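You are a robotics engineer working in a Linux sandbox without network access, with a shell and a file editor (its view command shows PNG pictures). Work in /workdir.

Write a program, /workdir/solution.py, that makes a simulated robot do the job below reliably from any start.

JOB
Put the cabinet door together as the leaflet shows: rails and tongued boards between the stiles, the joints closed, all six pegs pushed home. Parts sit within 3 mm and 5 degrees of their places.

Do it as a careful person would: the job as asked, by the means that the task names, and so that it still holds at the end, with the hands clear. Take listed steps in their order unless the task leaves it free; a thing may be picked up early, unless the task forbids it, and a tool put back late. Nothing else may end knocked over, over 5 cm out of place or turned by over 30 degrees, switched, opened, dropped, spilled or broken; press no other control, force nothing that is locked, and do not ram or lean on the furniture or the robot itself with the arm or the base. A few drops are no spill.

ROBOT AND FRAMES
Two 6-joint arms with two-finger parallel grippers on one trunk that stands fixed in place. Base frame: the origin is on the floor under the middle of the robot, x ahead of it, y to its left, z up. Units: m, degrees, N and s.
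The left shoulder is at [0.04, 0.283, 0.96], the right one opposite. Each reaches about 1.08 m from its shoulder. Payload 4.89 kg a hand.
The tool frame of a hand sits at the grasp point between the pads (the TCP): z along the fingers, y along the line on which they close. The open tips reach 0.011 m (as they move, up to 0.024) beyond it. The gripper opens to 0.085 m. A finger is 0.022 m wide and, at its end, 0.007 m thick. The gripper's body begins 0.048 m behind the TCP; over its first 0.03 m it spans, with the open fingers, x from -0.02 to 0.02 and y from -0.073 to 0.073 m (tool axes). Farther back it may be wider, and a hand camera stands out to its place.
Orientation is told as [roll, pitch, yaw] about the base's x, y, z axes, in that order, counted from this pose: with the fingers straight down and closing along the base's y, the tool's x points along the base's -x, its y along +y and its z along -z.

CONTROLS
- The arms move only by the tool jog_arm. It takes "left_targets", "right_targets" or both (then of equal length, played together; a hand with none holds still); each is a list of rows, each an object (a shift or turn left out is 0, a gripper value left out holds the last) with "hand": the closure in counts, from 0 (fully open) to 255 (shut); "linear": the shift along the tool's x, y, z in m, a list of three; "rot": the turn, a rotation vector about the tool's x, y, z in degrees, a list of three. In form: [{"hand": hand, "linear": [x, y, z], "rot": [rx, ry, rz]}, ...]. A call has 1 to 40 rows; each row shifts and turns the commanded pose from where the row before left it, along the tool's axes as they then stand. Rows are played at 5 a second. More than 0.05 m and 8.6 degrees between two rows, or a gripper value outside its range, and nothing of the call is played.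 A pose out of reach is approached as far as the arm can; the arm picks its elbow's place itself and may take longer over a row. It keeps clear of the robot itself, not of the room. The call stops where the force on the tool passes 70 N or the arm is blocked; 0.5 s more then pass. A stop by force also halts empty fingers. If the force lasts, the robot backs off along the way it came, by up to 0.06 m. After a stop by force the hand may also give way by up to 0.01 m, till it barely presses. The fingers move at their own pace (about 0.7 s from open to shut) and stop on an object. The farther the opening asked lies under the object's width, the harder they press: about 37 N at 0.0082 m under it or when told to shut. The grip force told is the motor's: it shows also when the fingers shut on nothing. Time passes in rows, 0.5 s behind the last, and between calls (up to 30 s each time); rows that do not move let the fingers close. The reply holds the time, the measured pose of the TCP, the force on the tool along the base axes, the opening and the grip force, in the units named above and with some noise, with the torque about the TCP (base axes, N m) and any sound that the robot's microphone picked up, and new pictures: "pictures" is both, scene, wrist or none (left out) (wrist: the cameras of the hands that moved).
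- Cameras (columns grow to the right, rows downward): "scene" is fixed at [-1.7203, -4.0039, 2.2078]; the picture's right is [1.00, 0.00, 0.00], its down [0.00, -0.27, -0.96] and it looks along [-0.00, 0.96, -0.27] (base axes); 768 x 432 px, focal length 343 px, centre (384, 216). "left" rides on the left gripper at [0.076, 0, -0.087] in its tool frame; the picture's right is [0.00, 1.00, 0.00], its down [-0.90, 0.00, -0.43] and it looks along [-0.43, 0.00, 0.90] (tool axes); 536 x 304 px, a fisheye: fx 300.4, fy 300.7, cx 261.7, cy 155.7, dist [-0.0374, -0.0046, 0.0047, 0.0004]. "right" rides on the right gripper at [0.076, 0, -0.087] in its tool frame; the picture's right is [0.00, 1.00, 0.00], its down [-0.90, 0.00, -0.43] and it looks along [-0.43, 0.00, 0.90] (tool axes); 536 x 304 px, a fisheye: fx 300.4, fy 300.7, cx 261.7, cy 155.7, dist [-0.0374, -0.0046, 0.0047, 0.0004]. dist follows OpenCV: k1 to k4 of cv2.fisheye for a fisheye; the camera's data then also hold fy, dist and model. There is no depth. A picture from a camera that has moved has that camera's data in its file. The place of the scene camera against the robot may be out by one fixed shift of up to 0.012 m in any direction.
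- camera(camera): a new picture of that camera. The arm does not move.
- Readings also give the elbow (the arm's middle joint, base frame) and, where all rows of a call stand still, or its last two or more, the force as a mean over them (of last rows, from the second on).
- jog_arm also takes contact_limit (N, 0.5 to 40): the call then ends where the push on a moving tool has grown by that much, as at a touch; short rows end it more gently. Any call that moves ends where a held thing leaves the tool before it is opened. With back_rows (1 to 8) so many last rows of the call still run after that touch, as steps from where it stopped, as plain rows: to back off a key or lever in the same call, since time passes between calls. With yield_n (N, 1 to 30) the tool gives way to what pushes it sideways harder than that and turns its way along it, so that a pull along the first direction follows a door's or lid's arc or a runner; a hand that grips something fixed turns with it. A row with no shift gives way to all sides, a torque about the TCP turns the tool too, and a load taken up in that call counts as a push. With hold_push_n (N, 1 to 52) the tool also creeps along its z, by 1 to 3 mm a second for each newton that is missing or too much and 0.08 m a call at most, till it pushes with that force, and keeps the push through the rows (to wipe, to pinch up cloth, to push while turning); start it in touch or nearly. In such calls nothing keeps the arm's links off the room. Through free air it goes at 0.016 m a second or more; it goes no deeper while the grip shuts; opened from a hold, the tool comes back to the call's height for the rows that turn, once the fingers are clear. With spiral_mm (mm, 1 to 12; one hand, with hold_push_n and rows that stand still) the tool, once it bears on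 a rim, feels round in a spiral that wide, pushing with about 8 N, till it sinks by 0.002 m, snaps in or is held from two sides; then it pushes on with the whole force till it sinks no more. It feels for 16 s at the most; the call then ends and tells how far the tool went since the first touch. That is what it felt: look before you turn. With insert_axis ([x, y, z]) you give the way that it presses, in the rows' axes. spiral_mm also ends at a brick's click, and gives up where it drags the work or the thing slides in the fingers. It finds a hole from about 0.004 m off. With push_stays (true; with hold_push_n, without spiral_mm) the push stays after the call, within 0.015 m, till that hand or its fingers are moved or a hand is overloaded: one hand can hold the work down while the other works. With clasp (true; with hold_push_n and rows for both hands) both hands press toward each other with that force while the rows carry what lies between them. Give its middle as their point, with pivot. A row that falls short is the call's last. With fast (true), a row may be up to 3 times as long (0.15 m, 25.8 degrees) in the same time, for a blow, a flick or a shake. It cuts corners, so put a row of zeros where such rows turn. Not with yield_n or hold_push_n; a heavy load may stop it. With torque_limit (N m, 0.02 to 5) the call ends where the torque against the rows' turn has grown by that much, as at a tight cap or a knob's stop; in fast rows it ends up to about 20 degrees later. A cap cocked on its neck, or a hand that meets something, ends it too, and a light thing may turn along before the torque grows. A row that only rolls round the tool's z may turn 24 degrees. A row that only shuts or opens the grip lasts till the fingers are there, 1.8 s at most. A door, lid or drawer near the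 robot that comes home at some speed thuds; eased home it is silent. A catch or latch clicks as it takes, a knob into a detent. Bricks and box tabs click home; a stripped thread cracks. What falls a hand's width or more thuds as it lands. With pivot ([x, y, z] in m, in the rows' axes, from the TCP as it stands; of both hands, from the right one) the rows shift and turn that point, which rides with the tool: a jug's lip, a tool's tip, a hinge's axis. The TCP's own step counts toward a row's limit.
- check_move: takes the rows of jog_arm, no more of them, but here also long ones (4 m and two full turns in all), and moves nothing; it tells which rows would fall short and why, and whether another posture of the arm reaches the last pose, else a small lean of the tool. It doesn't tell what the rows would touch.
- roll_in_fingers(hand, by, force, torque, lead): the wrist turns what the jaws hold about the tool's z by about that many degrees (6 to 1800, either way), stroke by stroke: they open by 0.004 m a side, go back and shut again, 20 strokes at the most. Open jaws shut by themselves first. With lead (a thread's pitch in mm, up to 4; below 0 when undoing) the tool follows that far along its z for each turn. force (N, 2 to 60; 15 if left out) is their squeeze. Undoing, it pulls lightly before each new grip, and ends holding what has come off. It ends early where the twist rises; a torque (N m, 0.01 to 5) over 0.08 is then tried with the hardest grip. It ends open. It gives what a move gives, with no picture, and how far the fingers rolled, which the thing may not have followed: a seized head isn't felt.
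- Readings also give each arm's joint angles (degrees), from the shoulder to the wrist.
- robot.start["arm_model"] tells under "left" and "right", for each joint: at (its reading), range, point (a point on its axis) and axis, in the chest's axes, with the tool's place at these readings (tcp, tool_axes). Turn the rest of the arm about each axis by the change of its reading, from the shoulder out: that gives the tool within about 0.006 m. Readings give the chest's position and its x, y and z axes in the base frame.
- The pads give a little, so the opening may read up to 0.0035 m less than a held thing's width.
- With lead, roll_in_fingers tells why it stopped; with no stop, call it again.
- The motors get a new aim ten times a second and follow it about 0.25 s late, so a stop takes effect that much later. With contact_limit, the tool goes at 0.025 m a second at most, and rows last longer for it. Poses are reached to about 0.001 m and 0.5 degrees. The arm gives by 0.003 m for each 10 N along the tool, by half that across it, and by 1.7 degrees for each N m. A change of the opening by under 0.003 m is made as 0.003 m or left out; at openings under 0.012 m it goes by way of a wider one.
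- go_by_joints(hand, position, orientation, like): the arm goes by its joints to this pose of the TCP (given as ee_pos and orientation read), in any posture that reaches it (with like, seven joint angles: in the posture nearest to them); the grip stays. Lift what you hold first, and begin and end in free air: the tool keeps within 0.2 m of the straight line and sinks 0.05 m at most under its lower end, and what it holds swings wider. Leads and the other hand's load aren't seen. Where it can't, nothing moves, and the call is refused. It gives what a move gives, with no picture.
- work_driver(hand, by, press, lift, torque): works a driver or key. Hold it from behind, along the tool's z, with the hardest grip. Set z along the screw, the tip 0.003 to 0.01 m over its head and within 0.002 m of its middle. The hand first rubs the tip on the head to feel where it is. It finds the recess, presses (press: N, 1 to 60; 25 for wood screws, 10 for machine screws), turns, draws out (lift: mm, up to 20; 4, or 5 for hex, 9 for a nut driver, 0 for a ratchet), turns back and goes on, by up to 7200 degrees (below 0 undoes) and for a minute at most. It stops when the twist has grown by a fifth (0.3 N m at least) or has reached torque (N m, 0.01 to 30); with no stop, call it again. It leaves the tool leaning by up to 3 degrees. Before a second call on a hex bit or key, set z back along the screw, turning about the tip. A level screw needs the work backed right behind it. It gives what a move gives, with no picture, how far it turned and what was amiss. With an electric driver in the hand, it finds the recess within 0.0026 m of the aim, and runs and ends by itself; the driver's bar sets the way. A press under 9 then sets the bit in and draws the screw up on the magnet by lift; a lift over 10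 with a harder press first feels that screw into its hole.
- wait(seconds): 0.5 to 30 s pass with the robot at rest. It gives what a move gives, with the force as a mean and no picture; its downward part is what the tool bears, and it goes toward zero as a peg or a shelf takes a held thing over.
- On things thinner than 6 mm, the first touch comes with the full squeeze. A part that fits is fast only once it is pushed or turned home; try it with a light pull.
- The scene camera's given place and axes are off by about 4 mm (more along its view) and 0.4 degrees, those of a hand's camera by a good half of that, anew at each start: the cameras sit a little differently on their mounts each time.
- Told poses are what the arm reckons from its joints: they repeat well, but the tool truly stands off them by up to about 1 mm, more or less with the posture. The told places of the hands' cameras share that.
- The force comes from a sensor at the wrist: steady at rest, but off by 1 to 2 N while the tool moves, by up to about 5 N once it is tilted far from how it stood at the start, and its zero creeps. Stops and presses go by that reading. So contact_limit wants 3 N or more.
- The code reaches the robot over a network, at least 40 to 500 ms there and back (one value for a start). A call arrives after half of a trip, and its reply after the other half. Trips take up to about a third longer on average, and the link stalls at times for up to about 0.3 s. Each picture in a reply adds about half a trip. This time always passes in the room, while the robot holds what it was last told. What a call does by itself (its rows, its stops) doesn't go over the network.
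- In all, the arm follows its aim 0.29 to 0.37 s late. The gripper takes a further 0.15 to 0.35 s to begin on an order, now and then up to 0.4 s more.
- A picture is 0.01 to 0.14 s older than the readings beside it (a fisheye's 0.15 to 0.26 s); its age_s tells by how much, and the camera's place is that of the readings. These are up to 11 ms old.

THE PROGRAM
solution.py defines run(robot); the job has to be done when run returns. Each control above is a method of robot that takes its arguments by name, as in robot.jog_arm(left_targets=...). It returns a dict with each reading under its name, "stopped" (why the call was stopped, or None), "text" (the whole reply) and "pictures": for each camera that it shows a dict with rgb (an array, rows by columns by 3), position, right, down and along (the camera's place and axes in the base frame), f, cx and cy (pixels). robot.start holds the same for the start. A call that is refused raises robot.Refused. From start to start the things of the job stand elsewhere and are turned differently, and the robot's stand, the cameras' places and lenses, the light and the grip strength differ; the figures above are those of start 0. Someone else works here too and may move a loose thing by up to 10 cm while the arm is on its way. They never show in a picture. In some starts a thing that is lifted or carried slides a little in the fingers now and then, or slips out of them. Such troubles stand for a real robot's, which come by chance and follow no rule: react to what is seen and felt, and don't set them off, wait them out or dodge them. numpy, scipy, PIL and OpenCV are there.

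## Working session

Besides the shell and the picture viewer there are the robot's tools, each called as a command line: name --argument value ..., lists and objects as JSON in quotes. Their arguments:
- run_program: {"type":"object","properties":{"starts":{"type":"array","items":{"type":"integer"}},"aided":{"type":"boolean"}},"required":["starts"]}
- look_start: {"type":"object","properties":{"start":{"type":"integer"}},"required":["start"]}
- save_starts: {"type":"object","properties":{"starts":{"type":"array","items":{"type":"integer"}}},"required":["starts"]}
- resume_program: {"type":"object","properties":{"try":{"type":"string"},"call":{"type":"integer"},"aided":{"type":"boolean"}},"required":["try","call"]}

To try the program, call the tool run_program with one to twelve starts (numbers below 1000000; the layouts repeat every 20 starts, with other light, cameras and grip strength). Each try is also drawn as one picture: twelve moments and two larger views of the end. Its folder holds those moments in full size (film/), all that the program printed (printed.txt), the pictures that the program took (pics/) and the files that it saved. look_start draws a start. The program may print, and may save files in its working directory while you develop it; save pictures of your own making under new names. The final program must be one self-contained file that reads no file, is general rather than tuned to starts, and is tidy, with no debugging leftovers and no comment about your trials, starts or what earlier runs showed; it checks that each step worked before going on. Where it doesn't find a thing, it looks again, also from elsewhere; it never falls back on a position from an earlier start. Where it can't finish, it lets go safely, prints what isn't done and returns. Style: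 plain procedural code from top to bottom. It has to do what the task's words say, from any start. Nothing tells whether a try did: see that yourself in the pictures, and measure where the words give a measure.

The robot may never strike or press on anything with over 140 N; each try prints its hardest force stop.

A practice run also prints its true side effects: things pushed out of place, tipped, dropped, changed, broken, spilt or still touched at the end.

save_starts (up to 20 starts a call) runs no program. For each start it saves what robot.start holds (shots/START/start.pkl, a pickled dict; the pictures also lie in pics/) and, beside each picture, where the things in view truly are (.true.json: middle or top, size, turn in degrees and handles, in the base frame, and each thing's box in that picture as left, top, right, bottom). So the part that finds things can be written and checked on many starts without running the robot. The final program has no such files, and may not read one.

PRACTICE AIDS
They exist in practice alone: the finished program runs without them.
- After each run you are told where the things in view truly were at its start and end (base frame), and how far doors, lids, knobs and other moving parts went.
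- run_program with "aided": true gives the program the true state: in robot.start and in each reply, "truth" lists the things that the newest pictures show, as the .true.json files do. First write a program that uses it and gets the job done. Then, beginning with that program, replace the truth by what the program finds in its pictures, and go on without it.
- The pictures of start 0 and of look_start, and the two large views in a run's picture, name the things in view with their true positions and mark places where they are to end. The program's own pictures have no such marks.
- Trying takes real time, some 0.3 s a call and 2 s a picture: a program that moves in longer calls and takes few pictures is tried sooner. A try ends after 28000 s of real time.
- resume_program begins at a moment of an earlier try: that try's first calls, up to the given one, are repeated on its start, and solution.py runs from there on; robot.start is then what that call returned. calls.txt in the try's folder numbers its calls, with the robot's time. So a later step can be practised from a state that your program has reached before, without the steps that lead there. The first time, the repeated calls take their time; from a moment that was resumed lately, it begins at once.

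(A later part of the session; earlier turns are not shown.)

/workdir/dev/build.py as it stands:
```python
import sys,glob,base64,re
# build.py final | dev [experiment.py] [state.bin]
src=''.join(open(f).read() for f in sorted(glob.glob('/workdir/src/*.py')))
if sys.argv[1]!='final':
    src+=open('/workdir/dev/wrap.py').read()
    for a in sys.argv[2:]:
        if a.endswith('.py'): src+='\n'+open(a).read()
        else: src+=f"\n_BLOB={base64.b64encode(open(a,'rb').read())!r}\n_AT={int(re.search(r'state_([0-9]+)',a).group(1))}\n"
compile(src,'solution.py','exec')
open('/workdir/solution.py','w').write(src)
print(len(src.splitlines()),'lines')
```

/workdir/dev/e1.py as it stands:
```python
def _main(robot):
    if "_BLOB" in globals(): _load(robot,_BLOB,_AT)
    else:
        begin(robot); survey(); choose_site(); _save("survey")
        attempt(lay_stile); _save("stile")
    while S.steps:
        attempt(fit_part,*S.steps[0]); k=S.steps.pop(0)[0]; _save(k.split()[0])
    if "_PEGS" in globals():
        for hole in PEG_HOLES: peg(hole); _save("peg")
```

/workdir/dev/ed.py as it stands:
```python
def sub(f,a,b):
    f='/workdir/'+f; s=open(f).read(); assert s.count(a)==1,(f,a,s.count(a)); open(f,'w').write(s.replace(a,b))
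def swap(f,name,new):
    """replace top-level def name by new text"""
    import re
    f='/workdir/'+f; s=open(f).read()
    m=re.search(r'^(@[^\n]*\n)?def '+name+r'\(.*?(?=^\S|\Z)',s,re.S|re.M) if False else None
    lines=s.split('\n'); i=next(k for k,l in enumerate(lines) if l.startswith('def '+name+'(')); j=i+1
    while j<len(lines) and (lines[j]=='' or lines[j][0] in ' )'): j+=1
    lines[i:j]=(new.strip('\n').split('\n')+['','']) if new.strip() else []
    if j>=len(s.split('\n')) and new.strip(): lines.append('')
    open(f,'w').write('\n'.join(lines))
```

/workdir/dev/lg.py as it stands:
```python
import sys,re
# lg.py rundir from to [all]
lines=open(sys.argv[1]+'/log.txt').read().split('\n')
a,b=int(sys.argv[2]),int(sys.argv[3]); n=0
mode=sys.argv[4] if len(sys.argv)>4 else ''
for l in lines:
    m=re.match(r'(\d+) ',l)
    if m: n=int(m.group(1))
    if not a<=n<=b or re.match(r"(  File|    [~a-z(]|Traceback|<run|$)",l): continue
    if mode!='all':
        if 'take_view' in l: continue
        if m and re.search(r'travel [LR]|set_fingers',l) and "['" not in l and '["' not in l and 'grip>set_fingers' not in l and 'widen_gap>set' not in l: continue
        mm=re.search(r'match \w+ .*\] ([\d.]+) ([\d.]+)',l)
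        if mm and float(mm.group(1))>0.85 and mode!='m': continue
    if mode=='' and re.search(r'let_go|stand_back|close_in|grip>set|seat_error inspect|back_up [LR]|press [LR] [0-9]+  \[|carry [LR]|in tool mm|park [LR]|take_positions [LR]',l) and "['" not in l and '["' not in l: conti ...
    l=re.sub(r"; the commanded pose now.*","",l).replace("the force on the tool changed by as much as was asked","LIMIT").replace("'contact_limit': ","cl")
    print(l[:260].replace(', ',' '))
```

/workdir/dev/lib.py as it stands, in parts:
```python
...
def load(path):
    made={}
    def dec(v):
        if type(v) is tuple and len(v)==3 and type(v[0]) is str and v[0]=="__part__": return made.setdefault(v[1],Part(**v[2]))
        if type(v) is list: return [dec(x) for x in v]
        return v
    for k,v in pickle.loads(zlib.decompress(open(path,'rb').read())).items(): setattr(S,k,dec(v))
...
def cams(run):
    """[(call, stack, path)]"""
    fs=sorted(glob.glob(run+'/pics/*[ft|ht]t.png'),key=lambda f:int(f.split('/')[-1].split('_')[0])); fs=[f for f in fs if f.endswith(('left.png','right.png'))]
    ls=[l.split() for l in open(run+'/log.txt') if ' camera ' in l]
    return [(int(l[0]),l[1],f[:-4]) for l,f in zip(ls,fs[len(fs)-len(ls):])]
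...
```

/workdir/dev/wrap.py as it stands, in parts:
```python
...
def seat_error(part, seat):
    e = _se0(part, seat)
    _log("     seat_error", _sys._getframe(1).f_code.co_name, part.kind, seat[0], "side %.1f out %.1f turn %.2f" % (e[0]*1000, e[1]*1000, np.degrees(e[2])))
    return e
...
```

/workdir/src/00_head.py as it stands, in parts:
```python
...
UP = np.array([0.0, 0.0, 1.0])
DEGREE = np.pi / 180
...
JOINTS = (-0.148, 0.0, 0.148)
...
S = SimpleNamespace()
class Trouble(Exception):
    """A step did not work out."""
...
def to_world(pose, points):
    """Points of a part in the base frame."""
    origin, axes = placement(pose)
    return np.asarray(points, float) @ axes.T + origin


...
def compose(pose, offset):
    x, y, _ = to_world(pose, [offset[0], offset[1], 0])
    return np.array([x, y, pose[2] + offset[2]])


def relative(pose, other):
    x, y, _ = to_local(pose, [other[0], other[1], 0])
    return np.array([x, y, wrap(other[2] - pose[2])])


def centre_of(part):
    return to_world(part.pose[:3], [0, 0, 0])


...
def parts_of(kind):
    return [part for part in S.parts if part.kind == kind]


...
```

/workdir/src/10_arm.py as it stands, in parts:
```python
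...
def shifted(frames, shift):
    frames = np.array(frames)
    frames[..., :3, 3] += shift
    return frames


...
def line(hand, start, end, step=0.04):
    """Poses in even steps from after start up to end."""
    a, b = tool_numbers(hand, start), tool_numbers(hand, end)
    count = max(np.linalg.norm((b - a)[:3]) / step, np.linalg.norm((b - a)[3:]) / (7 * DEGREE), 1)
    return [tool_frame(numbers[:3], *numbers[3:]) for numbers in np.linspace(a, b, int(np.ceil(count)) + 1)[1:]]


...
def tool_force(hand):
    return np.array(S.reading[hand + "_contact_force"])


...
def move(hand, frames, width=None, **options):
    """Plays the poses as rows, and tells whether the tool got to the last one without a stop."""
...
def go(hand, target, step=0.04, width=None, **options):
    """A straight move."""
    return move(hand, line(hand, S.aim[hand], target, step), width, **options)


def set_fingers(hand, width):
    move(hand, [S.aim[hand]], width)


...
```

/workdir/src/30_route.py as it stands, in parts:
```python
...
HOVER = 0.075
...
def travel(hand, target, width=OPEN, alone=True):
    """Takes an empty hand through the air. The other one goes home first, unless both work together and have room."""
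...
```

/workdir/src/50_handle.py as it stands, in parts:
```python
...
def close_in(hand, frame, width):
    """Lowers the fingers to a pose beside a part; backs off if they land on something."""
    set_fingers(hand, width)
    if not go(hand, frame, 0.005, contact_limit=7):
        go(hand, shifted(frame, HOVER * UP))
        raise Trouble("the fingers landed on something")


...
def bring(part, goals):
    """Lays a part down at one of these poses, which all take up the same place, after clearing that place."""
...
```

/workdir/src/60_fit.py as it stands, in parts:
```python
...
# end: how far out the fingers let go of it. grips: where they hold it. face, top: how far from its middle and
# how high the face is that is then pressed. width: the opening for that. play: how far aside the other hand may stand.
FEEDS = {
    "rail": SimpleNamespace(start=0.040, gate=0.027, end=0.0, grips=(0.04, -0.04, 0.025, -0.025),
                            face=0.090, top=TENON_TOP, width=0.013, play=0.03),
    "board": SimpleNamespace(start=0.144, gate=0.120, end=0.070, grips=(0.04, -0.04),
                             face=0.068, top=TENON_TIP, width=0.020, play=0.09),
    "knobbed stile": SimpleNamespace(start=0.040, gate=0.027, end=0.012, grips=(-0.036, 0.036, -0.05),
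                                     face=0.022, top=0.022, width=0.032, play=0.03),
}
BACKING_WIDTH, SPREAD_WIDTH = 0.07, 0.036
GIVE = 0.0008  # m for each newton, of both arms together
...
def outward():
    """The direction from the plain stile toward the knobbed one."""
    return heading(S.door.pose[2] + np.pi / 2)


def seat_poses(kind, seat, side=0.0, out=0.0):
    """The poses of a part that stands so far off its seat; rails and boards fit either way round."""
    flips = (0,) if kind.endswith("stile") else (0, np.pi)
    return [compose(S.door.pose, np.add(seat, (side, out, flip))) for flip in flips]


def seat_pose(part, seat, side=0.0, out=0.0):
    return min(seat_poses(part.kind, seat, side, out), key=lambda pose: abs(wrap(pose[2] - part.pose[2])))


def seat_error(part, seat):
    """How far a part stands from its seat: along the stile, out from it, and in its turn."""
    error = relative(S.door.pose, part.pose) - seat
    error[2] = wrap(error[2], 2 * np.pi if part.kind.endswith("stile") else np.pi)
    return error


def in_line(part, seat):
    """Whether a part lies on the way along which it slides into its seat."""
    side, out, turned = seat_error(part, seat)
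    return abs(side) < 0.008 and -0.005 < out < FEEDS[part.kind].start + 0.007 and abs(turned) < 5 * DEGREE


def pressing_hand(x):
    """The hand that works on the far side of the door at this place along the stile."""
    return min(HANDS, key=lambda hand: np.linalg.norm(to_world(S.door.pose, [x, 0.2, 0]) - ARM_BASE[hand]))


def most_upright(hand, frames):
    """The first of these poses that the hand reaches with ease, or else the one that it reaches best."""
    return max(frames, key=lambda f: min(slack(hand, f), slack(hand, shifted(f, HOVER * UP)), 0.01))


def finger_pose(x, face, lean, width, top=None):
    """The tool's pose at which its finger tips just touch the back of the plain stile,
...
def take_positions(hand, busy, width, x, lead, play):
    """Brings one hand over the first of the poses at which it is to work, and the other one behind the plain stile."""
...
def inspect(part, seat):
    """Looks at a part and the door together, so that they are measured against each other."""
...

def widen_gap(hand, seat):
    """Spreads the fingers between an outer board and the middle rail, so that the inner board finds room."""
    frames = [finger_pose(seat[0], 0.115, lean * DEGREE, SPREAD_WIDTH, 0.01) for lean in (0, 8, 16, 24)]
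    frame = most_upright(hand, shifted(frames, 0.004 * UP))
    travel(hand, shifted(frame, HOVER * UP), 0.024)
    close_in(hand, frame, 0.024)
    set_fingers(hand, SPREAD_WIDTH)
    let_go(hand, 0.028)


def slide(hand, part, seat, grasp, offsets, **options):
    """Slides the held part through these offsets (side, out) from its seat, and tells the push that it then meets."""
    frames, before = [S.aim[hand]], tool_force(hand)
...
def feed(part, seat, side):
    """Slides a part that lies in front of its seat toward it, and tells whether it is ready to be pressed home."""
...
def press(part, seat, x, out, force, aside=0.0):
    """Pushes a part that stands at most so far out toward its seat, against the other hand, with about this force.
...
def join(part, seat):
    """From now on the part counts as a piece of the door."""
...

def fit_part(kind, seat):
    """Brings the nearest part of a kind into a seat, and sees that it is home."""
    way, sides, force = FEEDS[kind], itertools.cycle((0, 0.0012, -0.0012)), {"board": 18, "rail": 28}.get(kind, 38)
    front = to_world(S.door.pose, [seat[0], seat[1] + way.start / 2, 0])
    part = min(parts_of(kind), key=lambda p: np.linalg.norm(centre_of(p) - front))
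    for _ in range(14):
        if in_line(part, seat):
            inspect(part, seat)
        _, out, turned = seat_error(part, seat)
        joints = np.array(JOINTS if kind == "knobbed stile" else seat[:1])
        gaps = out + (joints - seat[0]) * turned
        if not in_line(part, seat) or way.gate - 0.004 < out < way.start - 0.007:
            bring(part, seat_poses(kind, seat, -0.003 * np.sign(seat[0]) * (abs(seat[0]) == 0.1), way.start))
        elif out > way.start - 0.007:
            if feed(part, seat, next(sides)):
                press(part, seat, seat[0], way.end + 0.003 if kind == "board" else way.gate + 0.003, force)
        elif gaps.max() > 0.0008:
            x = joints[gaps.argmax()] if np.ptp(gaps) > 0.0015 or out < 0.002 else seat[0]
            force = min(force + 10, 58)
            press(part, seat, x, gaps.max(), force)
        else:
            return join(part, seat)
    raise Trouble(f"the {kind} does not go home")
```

resume_program --try "021_start1" --call 207 --aided true

```text
start 1: the program ran to its end; ended at 964 s after 154 calls; force stops 0; side effects: none; picture: runs/023_start1/film.png
truly, at the start (base frame, m): plain door stile middle [0.877, -0.043, 0.751], turned 119.0 degrees; knobbed door stile middle [0.685, -0.029, 0.764], turned -83.0 degrees; door rail middle [0.878, 0.207, 0.751], turned -103.0 degrees; door rail middle [0.929, 0.312, 0.751], turned -91.0 degrees; door rail middle [0.93, 0.392, 0.751], turned -83.0 degrees; tongued board middle [0.709, -0.27, 0.749], turned -91.0 degrees; tongued board middle [0.747, -0.396, 0.749], turned -69.0 degrees; tongued board middle [0.895, -0.263, 0.749], turned -96.0 degrees; tongued board middle [0.957, -0.389, 0.749], turned -61.0 degrees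; door peg middle [0.701, 0.434, 0.768], turned -93.0 degrees; door peg middle [0.699, 0.396, 0.768], turned -93.0 degrees; door peg middle [0.697, 0.358, 0.768], turned -93.0 degrees; door peg middle [0.695, 0.32, 0.768], turned -93.0 degrees; door peg middle [0.693, 0.282, 0.768], turned -93.0 degrees; door peg middle [0.691, 0.244, 0.768], turned -93.0 degrees; peg block middle [0.696, 0.339, 0.75], turned -93.0 degrees
truly, at the end (base frame, m): plain door stile middle [0.66, -0.023, 0.751], turned 93.0 degrees; knobbed door stile middle [0.801, -0.489, 0.764], turned -180.0 degrees; door rail middle [0.734, 0.13, 0.751], turned -87.0 degrees; door rail middle [0.742, -0.018, 0.751], turned -87.0 degrees; door rail middle [0.75, -0.166, 0.751], turned -87.0 degrees; tongued board middle [0.709, -0.27, 0.749], turned -91.0 degrees; tongued board middle [0.747, -0.396, 0.749], turned -69.0 degrees; tongued board middle [0.895, -0.263, 0.749], turned -96.0 degrees; tongued board middle [0.957, -0.389, 0.749], turned -61.0 degrees; door peg middle [0.701, 0.434, 0.768], turned -93.0 degrees; door peg middle [0.699, 0.396, 0.768], turned -93.0 degrees; door peg middle [0.697, 0.358, 0.768], turned -93.0 degrees; door peg middle [0.695, 0.32, 0.768], turned -93.0 degrees; door peg middle [0.693, 0.282, 0.768], turned -93.0 degrees; door peg middle [0.691, 0.244, 0.768], turned -93.0 degrees; peg block middle [0.696, 0.339, 0.75], turned -93.0 degrees
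calls 361 real 335
```

```bash
cd /workdir && grep -E ">>>|FAR|press R [0-9]+ (\{| )|seat_error far|relocate plain|weak" runs/023_start1/log.txt | grep -v "press R [0-9] \|press R 1[01] " | sed "s/; the commanded.*//; s/seat_error far//" | cut -c1-200
```

```text
     match relocate plain stile [0.6565, -0.0261, -91.9] 0.96 0.68 (0.1 0.5 0.1)
      rail 0.148 side -1.6 out 0.3 turn 1.18
   FAR -3.2
  >>> force 30 aside 0
217 t=561 press R 13 {'contact_limit': 40} [0.824, -0.1798, 0.7689] [-0.2, -2.0, -1.8] F [35.1, -5.7, -1.2] w 0.0133 g1 ('oF', [-31.4, 5.6, 5.9], 0.7619) 
     match relocate plain stile [0.6578, -0.0249, -90.9321] 0.97 0.69 (-0.1 0.8 0.1)
      rail 0.148 side -0.9 out 0.2 turn 0.60
   FAR -1.7
  >>> force 50 aside 0
231 t=601 press R 17  [0.8155, -0.1779, 0.7712] [-0.2, -3.0, -1.5] F [54.9, -4.2, -0.7] w 0.014  ('oF', [-56.8, 3.2, 7.6], 0.7611) 
232 t=604 press R 13  [0.8461, -0.1741, 0.8431] [-0.1, 0.2, -1.1] F [-0.6, -0.3, -0.1] w 0.0137   
     match relocate plain stile [0.6578, -0.023, -90.7198] 0.96 0.69 (-0.0 0.8 0.3)
      rail 0.148 side -0.2 out -0.1 turn 0.01
   FAR -0.3
  >>> force 30 aside 0.003
244 t=640 press R 14 {'contact_limit': 40} [0.8236, -0.1773, 0.7685] [0.0, -1.7, -1.2] F [31.7, -0.2, -1.4] w 0.0137  ('oF', [-34.0, 1.6, 4.1], 0.7617) 
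     match relocate plain stile [0.6584, -0.0231, -91.0692] 0.97 0.69 (0.1 0.4 -0.1)
      rail 0.148 side -0.2 out -0.2 turn -0.02
   FAR -0.2
  >>> force 30 aside 0.006
258 t=678 press R 14 {'contact_limit': 40} [0.824, -0.1803, 0.7684] [0.0, -1.8, -1.7] F [32.9, 0.9, -1.7] w 0.0133  ('oF', [-32.7, 2.7, 6.0], 0.7619) 
     match relocate plain stile [0.6611, -0.0233, -91.8763] 0.97 0.68 (-0.7 1.0 0.1)
      rail 0.148 side 0.0 out -0.2 turn -0.03
   FAR 0.0
  >>> force 30 aside 0.009
272 t=717 press R 17 {'contact_limit': 40} [0.8248, -0.1856, 0.7684] [0.1, -1.7, -2.5] F [30.9, 1.7, -1.4] w 0.0137  ('oF', [-31.7, 1.0, 4.2], 0.7623) 
     match relocate plain stile [0.6657, -0.0257, -93.3783] 0.97 0.66 (-0.3 0.7 -0.4)
      rail 0.148 side -0.0 out -0.2 turn 0.01
   FAR -0.0
  >>> force 30 aside 0
286 t=755 press R 12 {'contact_limit': 40} [0.8275, -0.1862, 0.7696] [-0.2, -2.2, -3.6] F [35.5, -5.6, -1.6] w 0.0133  ('oF', [-33.6, 6.5, 5.7], 0.7621) 
     match relocate plain stile [0.6665, -0.026, -92.8229] 0.96 0.67 (-0.0 0.5 0.2)
      rail 0.148 side 0.0 out -0.1 turn -0.07
   FAR 0.1
  >>> force 30 aside -0.003
300 t=793 press R 14 {'contact_limit': 40} [0.8295, -0.1821, 0.7689] [0.1, -2.1, -2.8] F [34.5, -6.9, -2.2] w 0.0137  ('oF', [-32.8, 6.6, 5.5], 0.7625) 
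     match relocate plain stile [0.6655, -0.0255, -91.5775] 0.95 0.68 (-0.5 0.5 -0.6)
      rail 0.148 side -0.0 out -0.1 turn 0.01
   FAR -0.0
  >>> force 30 aside -0.006
314 t=832 press R 14 {'contact_limit': 40} [0.8319, -0.1774, 0.7698] [-0.4, -2.0, -1.6] F [34.6, -7.8, -1.8] w 0.013  ('oF', [-33.1, 6.6, 6.3], 0.7631) 
     match relocate plain stile [0.6636, -0.0244, -89.8163] 0.96 0.70 (-0.6 0.6 0.2)
      rail 0.148 side -0.3 out 0.0 turn 0.19
   FAR -0.5
  >>> force 30 aside -0.009
328 t=872 press R 17 {'contact_limit': 40} [0.8352, -0.1666, 0.7697] [-0.4, -2.2, 0.6] F [1.6, 0.0, -1.4] w 0.0137   ["stopped in row 17 (right hand): the force on the tool changed by as much as was a
     match relocate plain stile [0.6584, -0.0235, -86.2049] 0.97 0.69 (-0.5 0.4 -0.2)
      rail 0.148 side -0.8 out 0.4 turn 0.64
   FAR -1.6
  >>> force 50 aside 0
341 t=910 press R 17  [0.8278, -0.1627, 0.771] [0.0, -3.1, 3.4] F [54.4, -0.6, -1.4] w 0.0137  ('oF', [-55.8, -0.2, 5.6], 0.7603) 
342 t=913 press R 13  [0.8584, -0.1565, 0.7678] [0.2, 0.2, 3.9] F [-1.2, 0.0, -0.9] w 0.0137   ['stopped in row 10 (left hand): the held thing left the tool
     match relocate plain stile [0.6572, -0.0221, -85.7184] 0.96 0.68 (0.1 0.2 0.3)
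      rail 0.148 side -0.2 out -0.0 turn 0.06
   FAR -0.2
  >>> force 30 aside 0.006
355 t=949 press R 15 {'contact_limit': 40} [0.8371, -0.1632, 0.7687] [-0.1, -1.8, 3.9] F [30.3, 4.3, -2.4] w 0.0133  ('oF', [-30.6, -1.5, 4.2], 0.763) 
     match relocate plain stile [0.6609, -0.022, -86.9936] 0.96 0.69 (-1.0 0.9 0.0)
      rail 0.148 side 0.1 out -0.0 turn -0.05
   FAR 0.1
```

```bash
cd /workdir && cat > /tmp/e.py <<'E'
exec(open('dev/ed.py').read())
J='src/60_fit.py'
swap(J,'press','''def press(part, seat, x, out, force, **caution):
    """Pushes a part that stands at most so far out toward its seat, against the other hand, with about this force.

    The other hand first makes up for what the door has given way so far. A firm push also sets the part square.
    """
    hand, way = pressing_hand(x), FEEDS[part.kind]
    lead = np.clip(0.002 - relative(S.site, compose(S.door.pose, (x, 0, 0)))[1], 0, 0.004)
    face = seat[1] + way.face + out + lead + 0.007
    start = most_upright(hand, [finger_pose(x, face, lean * DEGREE, way.width, way.top) for lean in (0, 8, 16, 24, 30)])
    seated = shifted(start, -(out + 0.007) * outward())
    light, firm = (shifted(seated, -GIVE * push * (outward() + 0.12 * UP)) for push in (20, force))
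    take_positions(hand, [start, seated], way.width, x, lead, way.play)
    close_in(hand, start, way.width)
    if move(hand, line(hand, start, seated, 0.004) + line(hand, seated, light, 0.003), **caution):
        go(hand, firm, 0.003)
    free = shifted(S.aim[hand], (0.005 + GIVE * max(tool_force(hand) @ outward(), 0)) * outward())
    free[2, 3] = start[2, 3]
    move(hand, line(hand, S.aim[hand], free, 0.006) + [free] + line(hand, free, shifted(free, HOVER * UP), 0.025))
    part.pose = seat_pose(part, seat)''')
swap(J,'widen_gap','''def widen_gap(hand, seat):
    """Spreads the fingers between an outer board and the middle rail, at both ends, so that the inner board finds room."""
    spot = seat[0] + 0.0005 * np.sign(seat[0])
    frames = [finger_pose(spot, 0.115, lean * DEGREE, SPREAD_WIDTH, 0.01) for lean in (0, 8, 16, 24)]
    far = most_upright(hand, shifted(frames, 0.004 * UP))
    near = shifted(far, -0.075 * outward())
    travel(hand, shifted(near, HOVER * UP), 0.014)
    close_in(hand, near, 0.014)
    for frame in (far, shifted(far, HOVER * UP)):
        set_fingers(hand, SPREAD_WIDTH)
        set_fingers(hand, 0.02)
        go(hand, frame, 0.012)''')
swap(J,'fit_part','''def fit_part(kind, seat):
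    """Brings the nearest part of a kind into a seat, and sees that it is home and square."""
    way, sides = FEEDS[kind], itertools.cycle((0, 0.0012, -0.0012))
    front, force = to_world(S.door.pose, [seat[0], seat[1] + way.start / 2, 0]), way.force
    part = min(parts_of(kind), key=lambda p: np.linalg.norm(centre_of(p) - front))
    for _ in range(14):
        if in_line(part, seat):
            inspect(part, seat)
        _, out, turned = seat_error(part, seat)
        joints = np.array(JOINTS if kind == "knobbed stile" else seat[:1])
        gaps = out + (joints - seat[0]) * turned
        if not in_line(part, seat) or way.gate - 0.004 < out < way.start - 0.007:
            bring(part, seat_poses(kind, seat, -0.003 * np.sign(seat[0]) * (abs(seat[0]) == 0.1), way.start))
        elif out > way.start - 0.007:
            if feed(part, seat, next(sides)):
                press(part, seat, seat[0], 0.003 + (way.end if kind == "board" else way.gate), force, contact_limit=40)
        elif gaps.max() > 0.0008 or kind == "rail" and abs(turned) > 0.5 * DEGREE:
            x = joints[gaps.argmax()] if np.ptp(gaps) > 0.0015 or out < 0.002 else seat[0]
            force = min(force + 6, 58)
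            press(part, seat, x, max(gaps.max(), 0), force)
        else:
            return join(part, seat)
    raise Trouble(f"the {kind} does not go home")''')
sub(J,'''# how high the face is that is then pressed. width: the opening for that. play: how far aside the other hand may stand.''',
'''# how high the face is that is then pressed. width, force: the opening and the push for that.
# play: how far aside the other hand may stand.''')
sub(J,'width=0.013, play=0.03','width=0.013, force=48, play=0.03')
sub(J,'width=0.020, play=0.09','width=0.020, force=32, play=0.09')
sub(J,'width=0.032, play=0.03','width=0.032, force=48, play=0.03')
E
python3 /tmp/e.py; sed -i 's/^    _log("     seat_error", _sys/    if _sys._getframe(1).f_code.co_name == "fit_part": _log("     seat_error", _sys/' dev/wrap.py; python3 dev/build.py dev dev/e1.py runs/021_start1/state_0166_rail.bin
```

```text
1739 lines
```

resume_program --try "021_start1" --call 166 --aided true

```text
start 1: the program ran to its end; ended at 1940 s after 623 calls; force stops 0; side effects: none; picture: runs/024_start1/film.png
truly, at the start (base frame, m): plain door stile middle [0.877, -0.043, 0.751], turned 119.0 degrees; knobbed door stile middle [0.685, -0.029, 0.764], turned -83.0 degrees; door rail middle [0.878, 0.207, 0.751], turned -103.0 degrees; door rail middle [0.929, 0.312, 0.751], turned -91.0 degrees; door rail middle [0.93, 0.392, 0.751], turned -83.0 degrees; tongued board middle [0.709, -0.27, 0.749], turned -91.0 degrees; tongued board middle [0.747, -0.396, 0.749], turned -69.0 degrees; tongued board middle [0.895, -0.263, 0.749], turned -96.0 degrees; tongued board middle [0.957, -0.389, 0.749], turned -61.0 degrees; door peg middle [0.701, 0.434, 0.768], turned -93.0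 degrees; door peg middle [0.699, 0.396, 0.768], turned -93.0 degrees; door peg middle [0.697, 0.358, 0.768], turned -93.0 degrees; door peg middle [0.695, 0.32, 0.768], turned -93.0 degrees; door peg middle [0.693, 0.282, 0.768], turned -93.0 degrees; door peg middle [0.691, 0.244, 0.768], turned -93.0 degrees; peg block middle [0.696, 0.339, 0.75], turned -93.0 degrees
truly, at the end (base frame, m): plain door stile middle [0.814, -0.122, 0.751], turned 129.0 degrees; knobbed door stile middle [0.957, -0.005, 0.764], turned 129.0 degrees; door rail middle [0.786, 0.045, 0.751], turned -51.0 degrees; door rail middle [0.879, -0.07, 0.751], turned -51.0 degrees; door rail middle [0.971, -0.185, 0.751], turned -50.0 degrees; tongued board middle [0.908, -0.108, 0.749], turned -51.0 degrees; tongued board middle [0.816, 0.007, 0.749], turned -51.0 degrees; tongued board middle [0.94, -0.148, 0.749], turned -51.0 degrees; tongued board middle [0.848, -0.033, 0.749], turned -51.0 degrees; door peg middle [0.701, 0.434, 0.768], turned -93.0 degrees; door peg middle [0.699, 0.396, 0.768], turned -93.0 degrees; door peg middle [0.697, 0.358, 0.768], turned -93.0 degrees; door peg middle [0.695, 0.32, 0.768], turned -93.0 degrees; door peg middle [0.693, 0.282, 0.768], turned -93.0 degrees; door peg middle [0.691, 0.244, 0.768], turned -93.0 degrees; leaflet middle [1.182, 0.021, 0.873], turned -83.0 degrees
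the board is not in the fingers as it should be; trying again
the board landed on something; trying again
the right hand did not get home; trying again
the fingers landed on something; trying again
the fingers landed on something; trying again
the fingers landed on something; trying again
no grasp to slide the knobbed stile in; trying again
no way to carry the knobbed stile; trying again
no way to carry the knobbed stile; trying again
there is no way for the left hand; trying again
there is no way for the left hand; trying again
there is no way for the left hand; trying again
there is no way for the left hand; trying again
^^^^^^^^^^^^^^^^^^^^^^^^^^^^^^^^^^^^^^^^^^^^^
  File "solution.py", line 698, in travel
    raise Trouble(f"there is no way for the {hand} hand")
<run_path>.Trouble: there is no way for the left hand

calls 789 real 1573
```

```bash
cd /workdir && grep -E "TROUBLE|saved|seat_error|tenons|LAID|weak" runs/024_start1/log.txt | sed 's/seat_error fit_part//' | cut -c1-130 | head -120
```

```text
      rail 0.148 side -578.1 out 175.3 turn 10.04
      rail 0.148 side 0.6 out 40.3 turn -0.13
      rail 0.148 side -0.1 out -0.1 turn 0.02
== saved rail 208
      board 0.1 side 131.1 out 164.6 turn -3.61
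     tenons 0.5/-0.2 0.2/0.0 -0.2/0.1 door [ 1.5  7.3 -2.8]
      board 0.1 side -2.0 out 143.8 turn -0.26
  !! TROUBLE fit_part>feed>grip>grip the board is not in the fingers as it should be
      board 0.1 side -3.2 out 216.2 turn 1.68
     tenons 0.2/-0.3 0.2/0.1 -0.1/0.1 door [ 1.2  7.8 -2.9]
      board 0.1 side -2.1 out 143.2 turn 0.12
     tenons 0.5/-0.5 -0.0/-0.2 -0.1/-0.0 door [ 2.   7.8 -2.9]
      board 0.1 side -0.5 out -0.4 turn 0.03
== saved board 281
      board 0.048 side 197.7 out -20.7 turn 1.20
     tenons 0.6/-0.2 0.2/0.1 -0.3/-0.1 door [ 2.2  7.5 -2.8]
      board 0.048 side 1.0 out 143.9 turn -0.03
     relocate weak plain stile 0.72 (0.2 0.2 -0.5)
     tenons 0.3/-0.3 -6.8/0.9 2.0/0.2 door [ 3.7  8.  -2.7]
      board 0.048 side 0.0 out -0.3 turn 0.16
== saved board 332
      board -0.1 side 468.2 out 22.0 turn 23.72
     relocate weak plain stile 0.66 (0.6 0.5 -0.5)
     tenons 0.1/-0.3 -7.3/0.4 1.1/-0.0 door [ 4.1  8.2 -2.7]
      board -0.1 side 3.1 out 143.8 turn 0.20
     tenons 0.0/-0.2 -7.0/0.8 1.2/0.1 door [ 3.9  8.  -2.9]
      board -0.1 side 0.6 out -0.2 turn -0.06
== saved board 377
      board -0.048 side 399.8 out 233.0 turn 31.32
  !! TROUBLE fit_part>bring>carry>carry the board landed on something
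  !! TROUBLE attempt>views_of>travel>park the right hand did not get home
     relocate weak plain stile 0.71 (0.2 -0.1 0.4)
     tenons -0.3/0.1 -7.4/0.6 0.7/-0.2 door [ 4.7  7.6 -2.8]
     relocate weak board 0.48 (21.3 -50.8 2.1)
      board -0.048 side -1.0 out 20.7 turn 1.64
  !! TROUBLE attempt>fit_part>press>close_in the fingers landed on something
     relocate weak plain stile 0.73 (-0.5 0.5 0.3)
     tenons -0.0/0.1 -6.7/1.0 1.5/0.1 door [ 4.1  8.3 -2.9]
      board -0.048 side -0.9 out 2.7 turn 3.87
  !! TROUBLE attempt>fit_part>press>close_in the fingers landed on something
     tenons -0.0/-0.3 -6.9/0.9 1.4/0.0 door [ 3.9  8.5 -3. ]
     relocate weak board 0.50 (2.3 -46.0 3.3)
      board -0.048 side -5.5 out 1.7 turn 3.14
  !! TROUBLE attempt>fit_part>press>close_in the fingers landed on something
     relocate weak plain stile 0.69 (0.3 0.4 0.0)
     tenons -0.1/0.0 -6.9/0.8 1.4/0.0 door [ 3.9  9.1 -3.2]
      board -0.048 side -5.2 out 141.6 turn 0.62
     relocate weak plain stile 0.71 (0.0 0.7 -0.1)
     tenons -1.8/-0.2 2.4/0.8 1.0/-0.1 door [ 5.6  9.4 -3.3]
      board -0.048 side -0.0 out -0.7 turn -0.11
== saved board 478
      knobbed stile 0 side 455.6 out 0.6 turn 93.01
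     relocate weak plain stile 0.73 (-0.3 0.1 -0.1)
     tenons -1.4/0.2 2.7/1.0 1.3/0.1 door [ 5.3  8.9 -3.3]
      knobbed stile 0 side -0.1 out 41.4 turn 0.05
     tenons -1.6/-0.0 1.6/-0.0 1.3/-0.0 door [ 7.7  9.2 -3.6]
      knobbed stile 0 side 1.9 out 26.2 turn -1.49
     tenons -0.9/0.0 0.6/1.1 0.6/0.6 door [12.6 21.9 -2.2]
      knobbed stile 0 side 1.4 out 26.9 turn -1.56
     LAID OFF knobbed stile [-2.2  2.7 -0.4]
     tenons -0.8/0.0 0.3/1.2 1.0/0.5 door [17.7 32.6 -1.1]
      knobbed stile 0 side 1.8 out 27.2 turn -1.57
     tenons -0.6/0.1 0.4/1.2 2.8/0.5 door [24.3 44.5  1.6]
      knobbed stile 0 side 4.2 out 29.7 turn -2.52
     tenons -0.5/0.1 0.5/1.1 3.1/0.3 door [30.2 56.2  4.4]
      knobbed stile 0 side 4.5 out 30.1 turn -2.66
     tenons -0.5/0.2 0.6/1.1 3.6/0.6 door [35.2 65.5  7.1]
      knobbed stile 0 side 5.1 out 30.7 turn -2.82
     tenons -0.4/0.1 0.7/1.0 2.7/0.3 door [41.5 74.  10.2]
      knobbed stile 0 side 4.1 out 30.7 turn -2.79
     tenons -0.5/0.1 0.5/1.0 2.2/-0.0 door [48.5 83.6 13.7]
      knobbed stile 0 side 3.9 out 31.7 turn -3.15
     tenons -0.5/0.2 0.5/1.2 1.3/-0.0 door [58.7 95.5 17.8]
      knobbed stile 0 side 2.6 out 31.9 turn -3.13
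     tenons -0.5/0.2 0.6/1.2 1.1/-0.0 door [ 67.  106.7  21.5]
      knobbed stile 0 side 2.3 out 32.0 turn -3.21
     tenons -0.5/0.1 0.5/1.2 0.3/0.0 door [ 76.9 119.4  25.5]
      knobbed stile 0 side 1.4 out 31.9 turn -3.19
     tenons -0.5/0.1 0.7/1.4 -0.2/-0.0 door [ 87.1 133.5  30. ]
      knobbed stile 0 side 1.3 out 33.1 turn -3.64
  !! TROUBLE attempt>fit_part>feed no grasp to slide the knobbed stile in
     tenons -0.2/-0.2 0.7/1.2 -0.3/0.1 door [ 86.9 133.2  30. ]
      knobbed stile 0 side 1.5 out 32.9 turn -3.62
     tenons 0.1/0.0 -0.6/1.1 0.8/0.4 door [ 94.1 146.3  34.3]
      knobbed stile 0 side 2.6 out 31.7 turn -3.60
     tenons -0.1/-0.0 0.1/1.2 0.1/0.4 door [100.2 161.2  38.3]
      knobbed stile 0 side 2.0 out 32.3 turn -3.77
  !! TROUBLE fit_part>bring>carry>carry no way to carry the knobbed stile
     tenons -0.3/0.1 0.4/1.2 0.0/0.8 door [100.1 161.7  38.3]
      knobbed stile 0 side 1.9 out 32.6 turn -3.86
  !! TROUBLE fit_part>bring>carry>carry no way to carry the knobbed stile
     tenons -0.3/0.0 0.4/1.3 0.0/0.7 door [100.1 161.8  38.3]
      knobbed stile 0 side 2.0 out 33.0 turn -4.04
  !! TROUBLE fit_part>press>take_positions>travel there is no way for the left hand
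     tenons -0.1/0.3 -0.2/0.9 -1.3/0.2 door [102.3 162.7  38.5]
      knobbed stile 0 side -1.0 out 21.0 turn 0.22
  !! TROUBLE fit_part>press>take_positions>travel there is no way for the left hand
     tenons -0.1/0.3 -0.2/1.1 -1.1/0.3 door [102.3 162.9  38.5]
      knobbed stile 0 side -1.0 out 21.1 turn 0.23
  !! TROUBLE fit_part>press>take_positions>travel there is no way for the left hand
     tenons -0.1/0.3 -0.2/1.0 -1.2/0.2 door [102.5 162.7  38.4]
      knobbed stile 0 side -1.0 out 21.1 turn 0.24
  !! TROUBLE fit_part>press>take_positions>travel there is no way for the left hand
     tenons -0.1/0.3 -0.2/1.0 -1.1/0.4 door [102.3 162.6  38.4]
      knobbed stile 0 side -1.0 out 21.1 turn 0.25
  !! TROUBLE fit_part>press>take_positions>travel there is no way for the left hand
```

View /workdir/runs/024_start1/film.png

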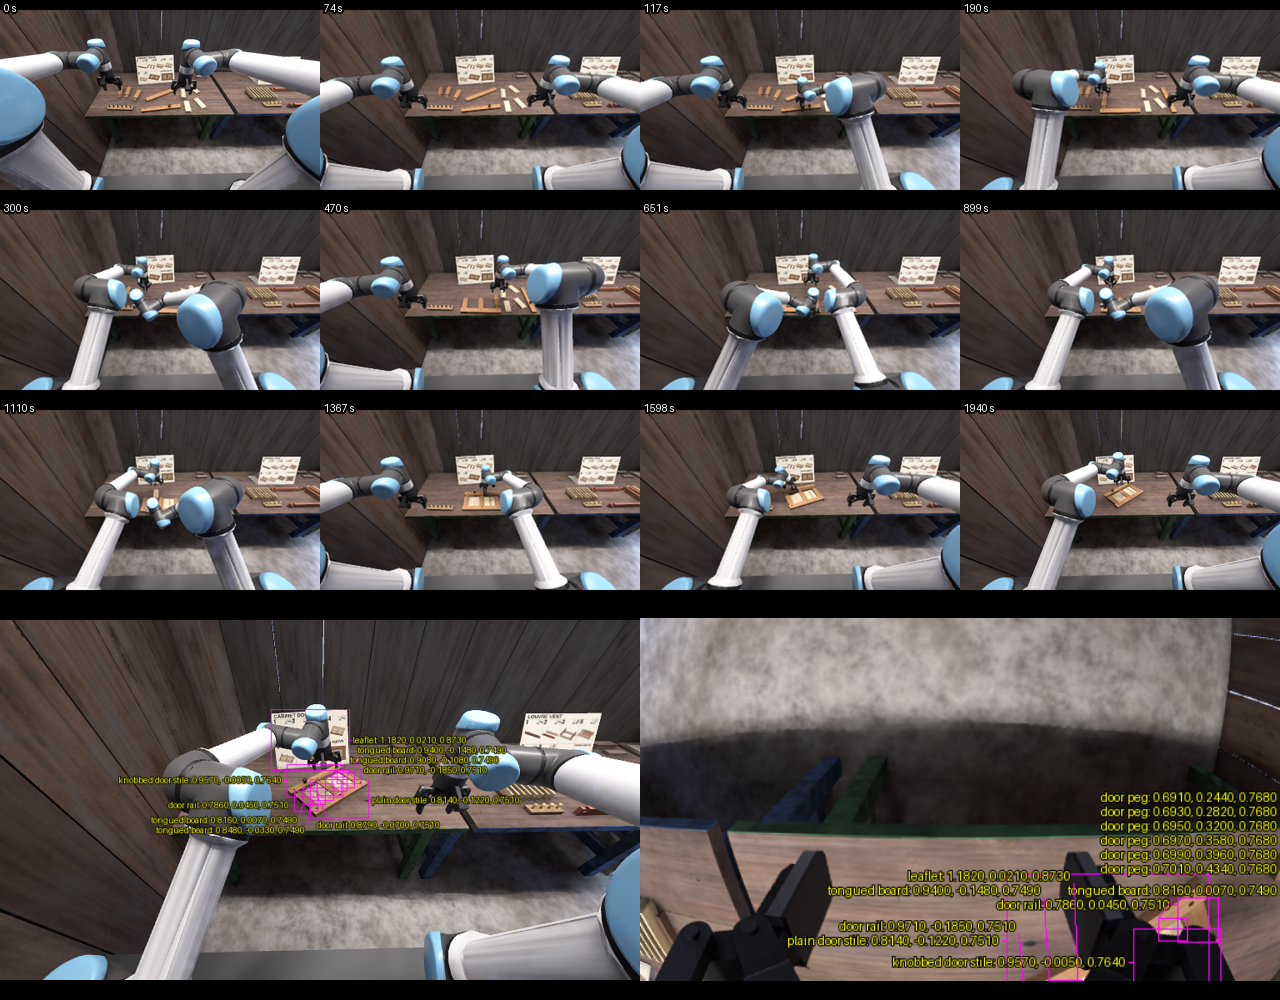

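```bash
cd /workdir && python3 dev/lg.py runs/024_start1 296 332 m | grep -v "match\|seat_err" | cut -c1-210; echo; python3 dev/lg.py runs/024_start1 378 398 m | grep -v "seat_err" | cut -c1-210
```

```text
298 t=738 fit_part>feed>widen_gap>close_in R 15 {cl7} [0.7084 -0.0721 0.7698] [-0.1 0.1 -2.7] F [-0.8 -0.1 -0.2] w 0.0148   
299 t=740 fit_part>feed>widen_gap>set_fingers R 1  [0.7085 -0.0724 0.7699] [-0.1 0.1 -2.8] F [0.1 -1.3 0.3] w 0.036   
300 t=742 fit_part>feed>widen_gap>set_fingers R 1  [0.7085 -0.0724 0.77] [-0.1 0.1 -2.5] F [-0.8 -0.1 -0.3] w 0.0202   
301 t=744 attempt>fit_part>feed>widen_gap R 7  [0.7826 -0.0763 0.7695] [-0.1 0.1 -2.5] F [-0.8 -0.1 -0.5] w 0.0202   
302 t=746 fit_part>feed>widen_gap>set_fingers R 1  [0.7826 -0.0763 0.7696] [-0.2 0.1 -2.5] F [-1.2 -1.8 -0.5] w 0.0353   
303 t=748 fit_part>feed>widen_gap>set_fingers R 1  [0.7826 -0.0756 0.7692] [-0.1 0.0 -2.5] F [-0.9 -0.2 -0.7] w 0.0205   
304 t=750 attempt>fit_part>feed>widen_gap R 7  [0.7832 -0.0758 0.8445] [-0.1 0.0 -2.5] F [-0.7 -0.1 -0.8] w 0.0205   
308 t=762 fit_part>feed>take_positions>close_in L 15 {cl7} [0.6101 -0.0675 0.7617] [-0.1 -19.9 -2.4] F [0.2 1.2 1.3] w 0.0698   
309 t=764 attempt>fit_part>feed>take_positions L 2  [0.618 -0.0675 0.7614] [0.0 -19.8 -2.5] F [-1.4 1.1 0.8] w 0.0698   
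313 t=772 feed>grip>grip>close_in R 15 {cl7} [0.9208 -0.0824 0.766] [-0.1 -8.0 -2.5] F [-1.2 0.0 -0.2] w 0.0662   
314 t=775 feed>grip>grip>set_fingers R 1  [0.9207 -0.0825 0.7662] [-0.1 -8.1 -2.8] F [-1.1 -0.1 0.0] w 0.0511 g44  
     grip board right in tool mm [ 0.6 -0.3 -0.1] deg [ 0.09 -0.1  -0.06]
316 t=777 fit_part>feed>thread_board>slide R 4 {cl10} [0.9085 -0.0815 0.7662] [-0.1 -8.2 -2.3] F [-0.7 -0.5 -0.2] w 0.0511 g44  
317 t=780 fit_part>feed>thread_board>slide R 6  [0.8864 -0.0808 0.7663] [-0.1 -8.3 -2.3] F [-0.9 -0.4 1.6] w 0.0511 g44  
318 t=783 fit_part>feed>thread_board>slide R 10 {cl15} [0.8465 -0.0791 0.7661] [-0.1 -8.2 -2.3] F [-0.1 -0.1 -0.4] w 0.0511 g44  
320 t=787 attempt>fit_part>feed>let_go R 4  [0.846 -0.0785 0.841] [-0.1 -8.2 -2.3] F [-0.8 -0.1 -0.6] w 0.058   
322 t=790 attempt>fit_part>press>take_positions L 1  [0.619 -0.0678 0.7619] [-0.1 -19.8 -2.5] F [-1.7 0.8 1.3] w 0.0698   
324 t=796 attempt>fit_part>press>close_in R 16 {cl7} [0.8945 -0.0806 0.7678] [-0.1 -8.2 -2.3] F [-1.3 -0.2 -0.3] w 0.0202   
325 t=802 attempt>fit_part>press R 26 {cl40} [0.8065 -0.0779 0.7713] [0.0 -9.7 -2.6] F [25.3 -1.6 0.4] w 0.0202  ('oF' [-22.0 3.0 3.7] 0.7615) 
326 t=805 attempt>fit_part>press R 4  [0.8014 -0.0786 0.7723] [0.1 -10.6 -2.7] F [39.8 -3.1 1.6] w 0.0202  ('oF' [-35.2 6.0 6.0] 0.7619) 
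327 t=807 attempt>fit_part>press R 11  [0.8245 -0.0771 0.7683] [0.0 -8.1 -2.6] F [-1.3 0.1 -0.6] w 0.0202   ['stopped in row 8 (left hand): the held thing left the tool; the commanded pose is now the measured o
328 t=809 attempt>fit_part>press>resume R 4  [0.8267 -0.0774 0.8439] [0.0 -8.2 -2.6] F [-0.8 -0.3 -0.7] w 0.0202   
329 t=812 views_of>travel>park>stand_back L 8  [0.6108 -0.0679 0.837] [0.2 -20.0 -2.5] F [0.6 1.2 0.7] w 0.0698   
330 t=816 inspect>views_of>travel>park L 15  [0.4805 0.3713 0.9999] [0.0 0.0 0.0] F [0.6 0.8 0.3] w 0.0853   
     relocate weak plain stile 0.72 (0.2 0.2 -0.5)
     tenons 0.3/-0.3 -6.8/0.9 2.0/0.2 door [ 3.7  8.  -2.7]
== saved board 332

378 t=938 grip>hover_over>travel>park L 13  [0.4808 0.3722 0.9994] [0.1 0.0 0.3] F [0.8 0.7 0.1] w 0.0853   
     match update board [0.9572 -0.3891 28.8334] 1.00 1.00 (0.1 -0.2 -0.2)
382 t=949 carry>grip>grip>close_in R 15 {cl7} [0.956 -0.3897 0.7659] [-0.2 -7.9 28.6] F [-1.1 -0.2 -0.4] w 0.0745   
383 t=952 carry>grip>grip>set_fingers R 1  [0.956 -0.3901 0.7664] [-0.1 -8.0 29.1] F [-1.7 0.3 2.3] w 0.0511 g44  
     match grip board [0.9567 -0.3892 28.9325] 0.80 0.64 (0.1 0.9 -0.1)
     grip board right in tool mm [-0.7 -0.5  0.1] deg [ 0.08 -0.   -0.17]
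385 t=957 fit_part>bring>carry>carry R 17  [0.8861 0.0131 0.7904] [0.0 -8.0 -2.2] F [-1.1 -0.3 -1.0] w 0.0511 g43  
386 t=959 fit_part>bring>carry>carry R 9 {cl9} [0.8864 0.0133 0.7793] [-0.2 -7.7 -2.1] F [-1.1 -0.1 -1.0] w 0.0511 g44  ["stopped in row 8 (right hand): LIMIT
  !! TROUBLE fit_part>bring>carry>carry the board landed on something
387 t=961 attempt>free_hands R 4 {cl7} [0.8864 0.0132 0.7776] [-0.4 -7.8 -2.6] F [-0.8 -0.2 -1.1] w 0.0511 g44  ["stopped in row 4 (right hand): LIMIT
389 t=964 attempt>free_hands>let_go R 4  [0.8854 0.0132 0.8529] [0.2 -8.3 -2.7] F [-1.2 -0.2 -1.1] w 0.0612   
390 t=969 attempt>views_of>travel>park R 17  [0.4788 -0.3707 0.9951] [0.1 -0.2 0.3] F [-0.7 0.0 -1.0] w 0.0853   
  !! TROUBLE attempt>views_of>travel>park the right hand did not get home
393 t=974 inspect>views_of>travel>park R 4  [0.4801 -0.3684 1.0] [0.1 0.1 0.3] F [-0.6 -0.6 -0.8] w 0.0853   
     relocate weak plain stile 0.71 (0.2 -0.1 0.4)
     tenons -0.3/0.1 -7.4/0.6 0.7/-0.2 door [ 4.7  7.6 -2.8]
     relocate weak board 0.48 (21.3 -50.8 2.1)
```

```bash
cd /workdir && python3 dev/lg.py runs/024_start1 488 522 m | grep -v "seat_err\|match update" | cut -c1-230; python3 - <<'E'
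exec(open('/workdir/dev/lib.py').read())
load('runs/024_start1/state_0478_board.bin')
cs=[c for c in cams('runs/024_start1') if 488<c[0]<535 and 'inspect' in c[1]]
print([c[0] for c in cs])
ims=[cv2.resize(cv2.imread(c[2]+'.png')[::-1,::-1],None,fx=1.7,fy=1.7,interpolation=cv2.INTER_CUBIC) for c in cs[:2]]
cv2.imwrite('/tmp/o.png',np.vstack(ims))
E
```

```text
489 t=1208 bring>carry>carry>let_go R 4  [0.8628 -0.0675 0.8394] [0.0 -0.2 -93.2] F [-0.6 -0.4 -1.1] w 0.0684   
     relocate weak plain stile 0.73 (-0.3 0.1 -0.1)
     tenons -1.4/0.2 2.7/1.0 1.3/0.1 door [ 5.3  8.9 -3.3]
     match relocate knobbed stile [0.8652 -0.0356 86.9969] 1.00 0.51 (0.4 -0.2 -0.0)
497 t=1229 fit_part>feed>take_positions>close_in L 15 {cl7} [0.6095 -0.0579 0.763] [0.1 -26.9 -3.1] F [1.0 1.5 1.3] w 0.0706   
498 t=1231 attempt>fit_part>feed>take_positions L 2  [0.6174 -0.0581 0.7626] [0.1 -26.8 -3.1] F [0.8 1.1 0.9] w 0.0706   
502 t=1239 feed>grip>grip>close_in R 16 {cl7} [0.8632 -0.0714 0.7657] [0.2 0.2 87.0] F [-1.0 -0.6 -0.8] w 0.059   
503 t=1242 feed>grip>grip>set_fingers R 1  [0.8628 -0.0714 0.7658] [-0.1 0.2 86.9] F [-0.8 -0.5 -0.3] w 0.0439 g44  
     match grip knobbed stile [0.8645 -0.0348 86.9249] 1.00 0.17 (1.2 0.5 -0.1)
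     grip knobbed stile right in tool mm [ 0.6 -0.2  0. ] deg [0.1  0.2  0.02]
505 t=1245 attempt>fit_part>feed>slide R 9 {cl25} [0.8404 -0.0733 0.7657] [-1.0 0.0 86.0] F [18.3 0.0 -0.5] w 0.0439 g43 ('oF' [-14.9 1.1 2.0] 0.762) 
507 t=1249 attempt>fit_part>feed>let_go R 4  [0.8344 -0.0716 0.8389] [0.0 0.0 86.9] F [-0.9 -0.6 -1.3] w 0.0504   ['stopped in row 4 (left hand): the held thing left the tool; the commanded pose is now the measured one']
508 t=1250 fit_part>feed>let_go>resume R 1  [0.8346 -0.0707 0.8389] [0.0 0.0 86.9] F [-0.9 -0.6 -1.6] w 0.0504   
509 t=1253 fit_part>press>take_positions>stand_back L 8  [0.6101 -0.0582 0.8375] [0.3 -26.9 -3.3] F [1.0 1.6 0.3] w 0.0698   
513 t=1264 fit_part>press>take_positions>close_in L 15 {cl7} [0.6137 -0.0225 0.763] [-0.3 -27.0 -3.1] F [0.8 1.1 0.9] w 0.0698   
514 t=1266 attempt>fit_part>press>take_positions L 3  [0.6207 -0.0223 0.7621] [-0.2 -26.7 -3.0] F [-3.3 1.5 1.9] w 0.0706   
516 t=1272 attempt>fit_part>press>close_in R 15 {cl7} [0.8931 -0.0375 0.7684] [0.0 -8.1 -3.1] F [-1.0 -0.6 -0.6] w 0.0317   
517 t=1275 attempt>fit_part>press R 16 {cl40} [0.8699 -0.039 0.7729] [0.2 -9.7 -4.2] F [1.0 -0.4 -2.0] w 0.0317  ('oF' [-5.5 2.5 2.5] 0.7628) ["stopped in row 11 (right hand): LIMIT
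518 t=1277 attempt>fit_part>press R 6  [0.8765 -0.0392 0.843] [0.2 -9.6 -4.0] F [-1.2 -0.4 -1.1] w 0.0317   
519 t=1280 views_of>travel>park>stand_back L 11  [0.6141 -0.0222 0.836] [-0.2 -27.0 -3.1] F [1.0 0.9 0.7] w 0.0706   
520 t=1284 inspect>views_of>travel>park L 14  [0.4812 0.3723 0.997] [0.0 -0.3 0.0] F [0.7 0.7 -0.5] w 0.0853   
     match relocate plain stile [0.6605 -0.0271 -93.416] 0.98 0.26 (-0.9 0.5 -0.4)
     tenons -1.6/-0.0 1.6/-0.0 1.3/-0.0 door [ 7.7  9.2 -3.6]
     match relocate knobbed stile [0.8502 -0.0403 85.094] 1.00 0.41 (0.8 -1.2 0.1)
[493, 522]
```

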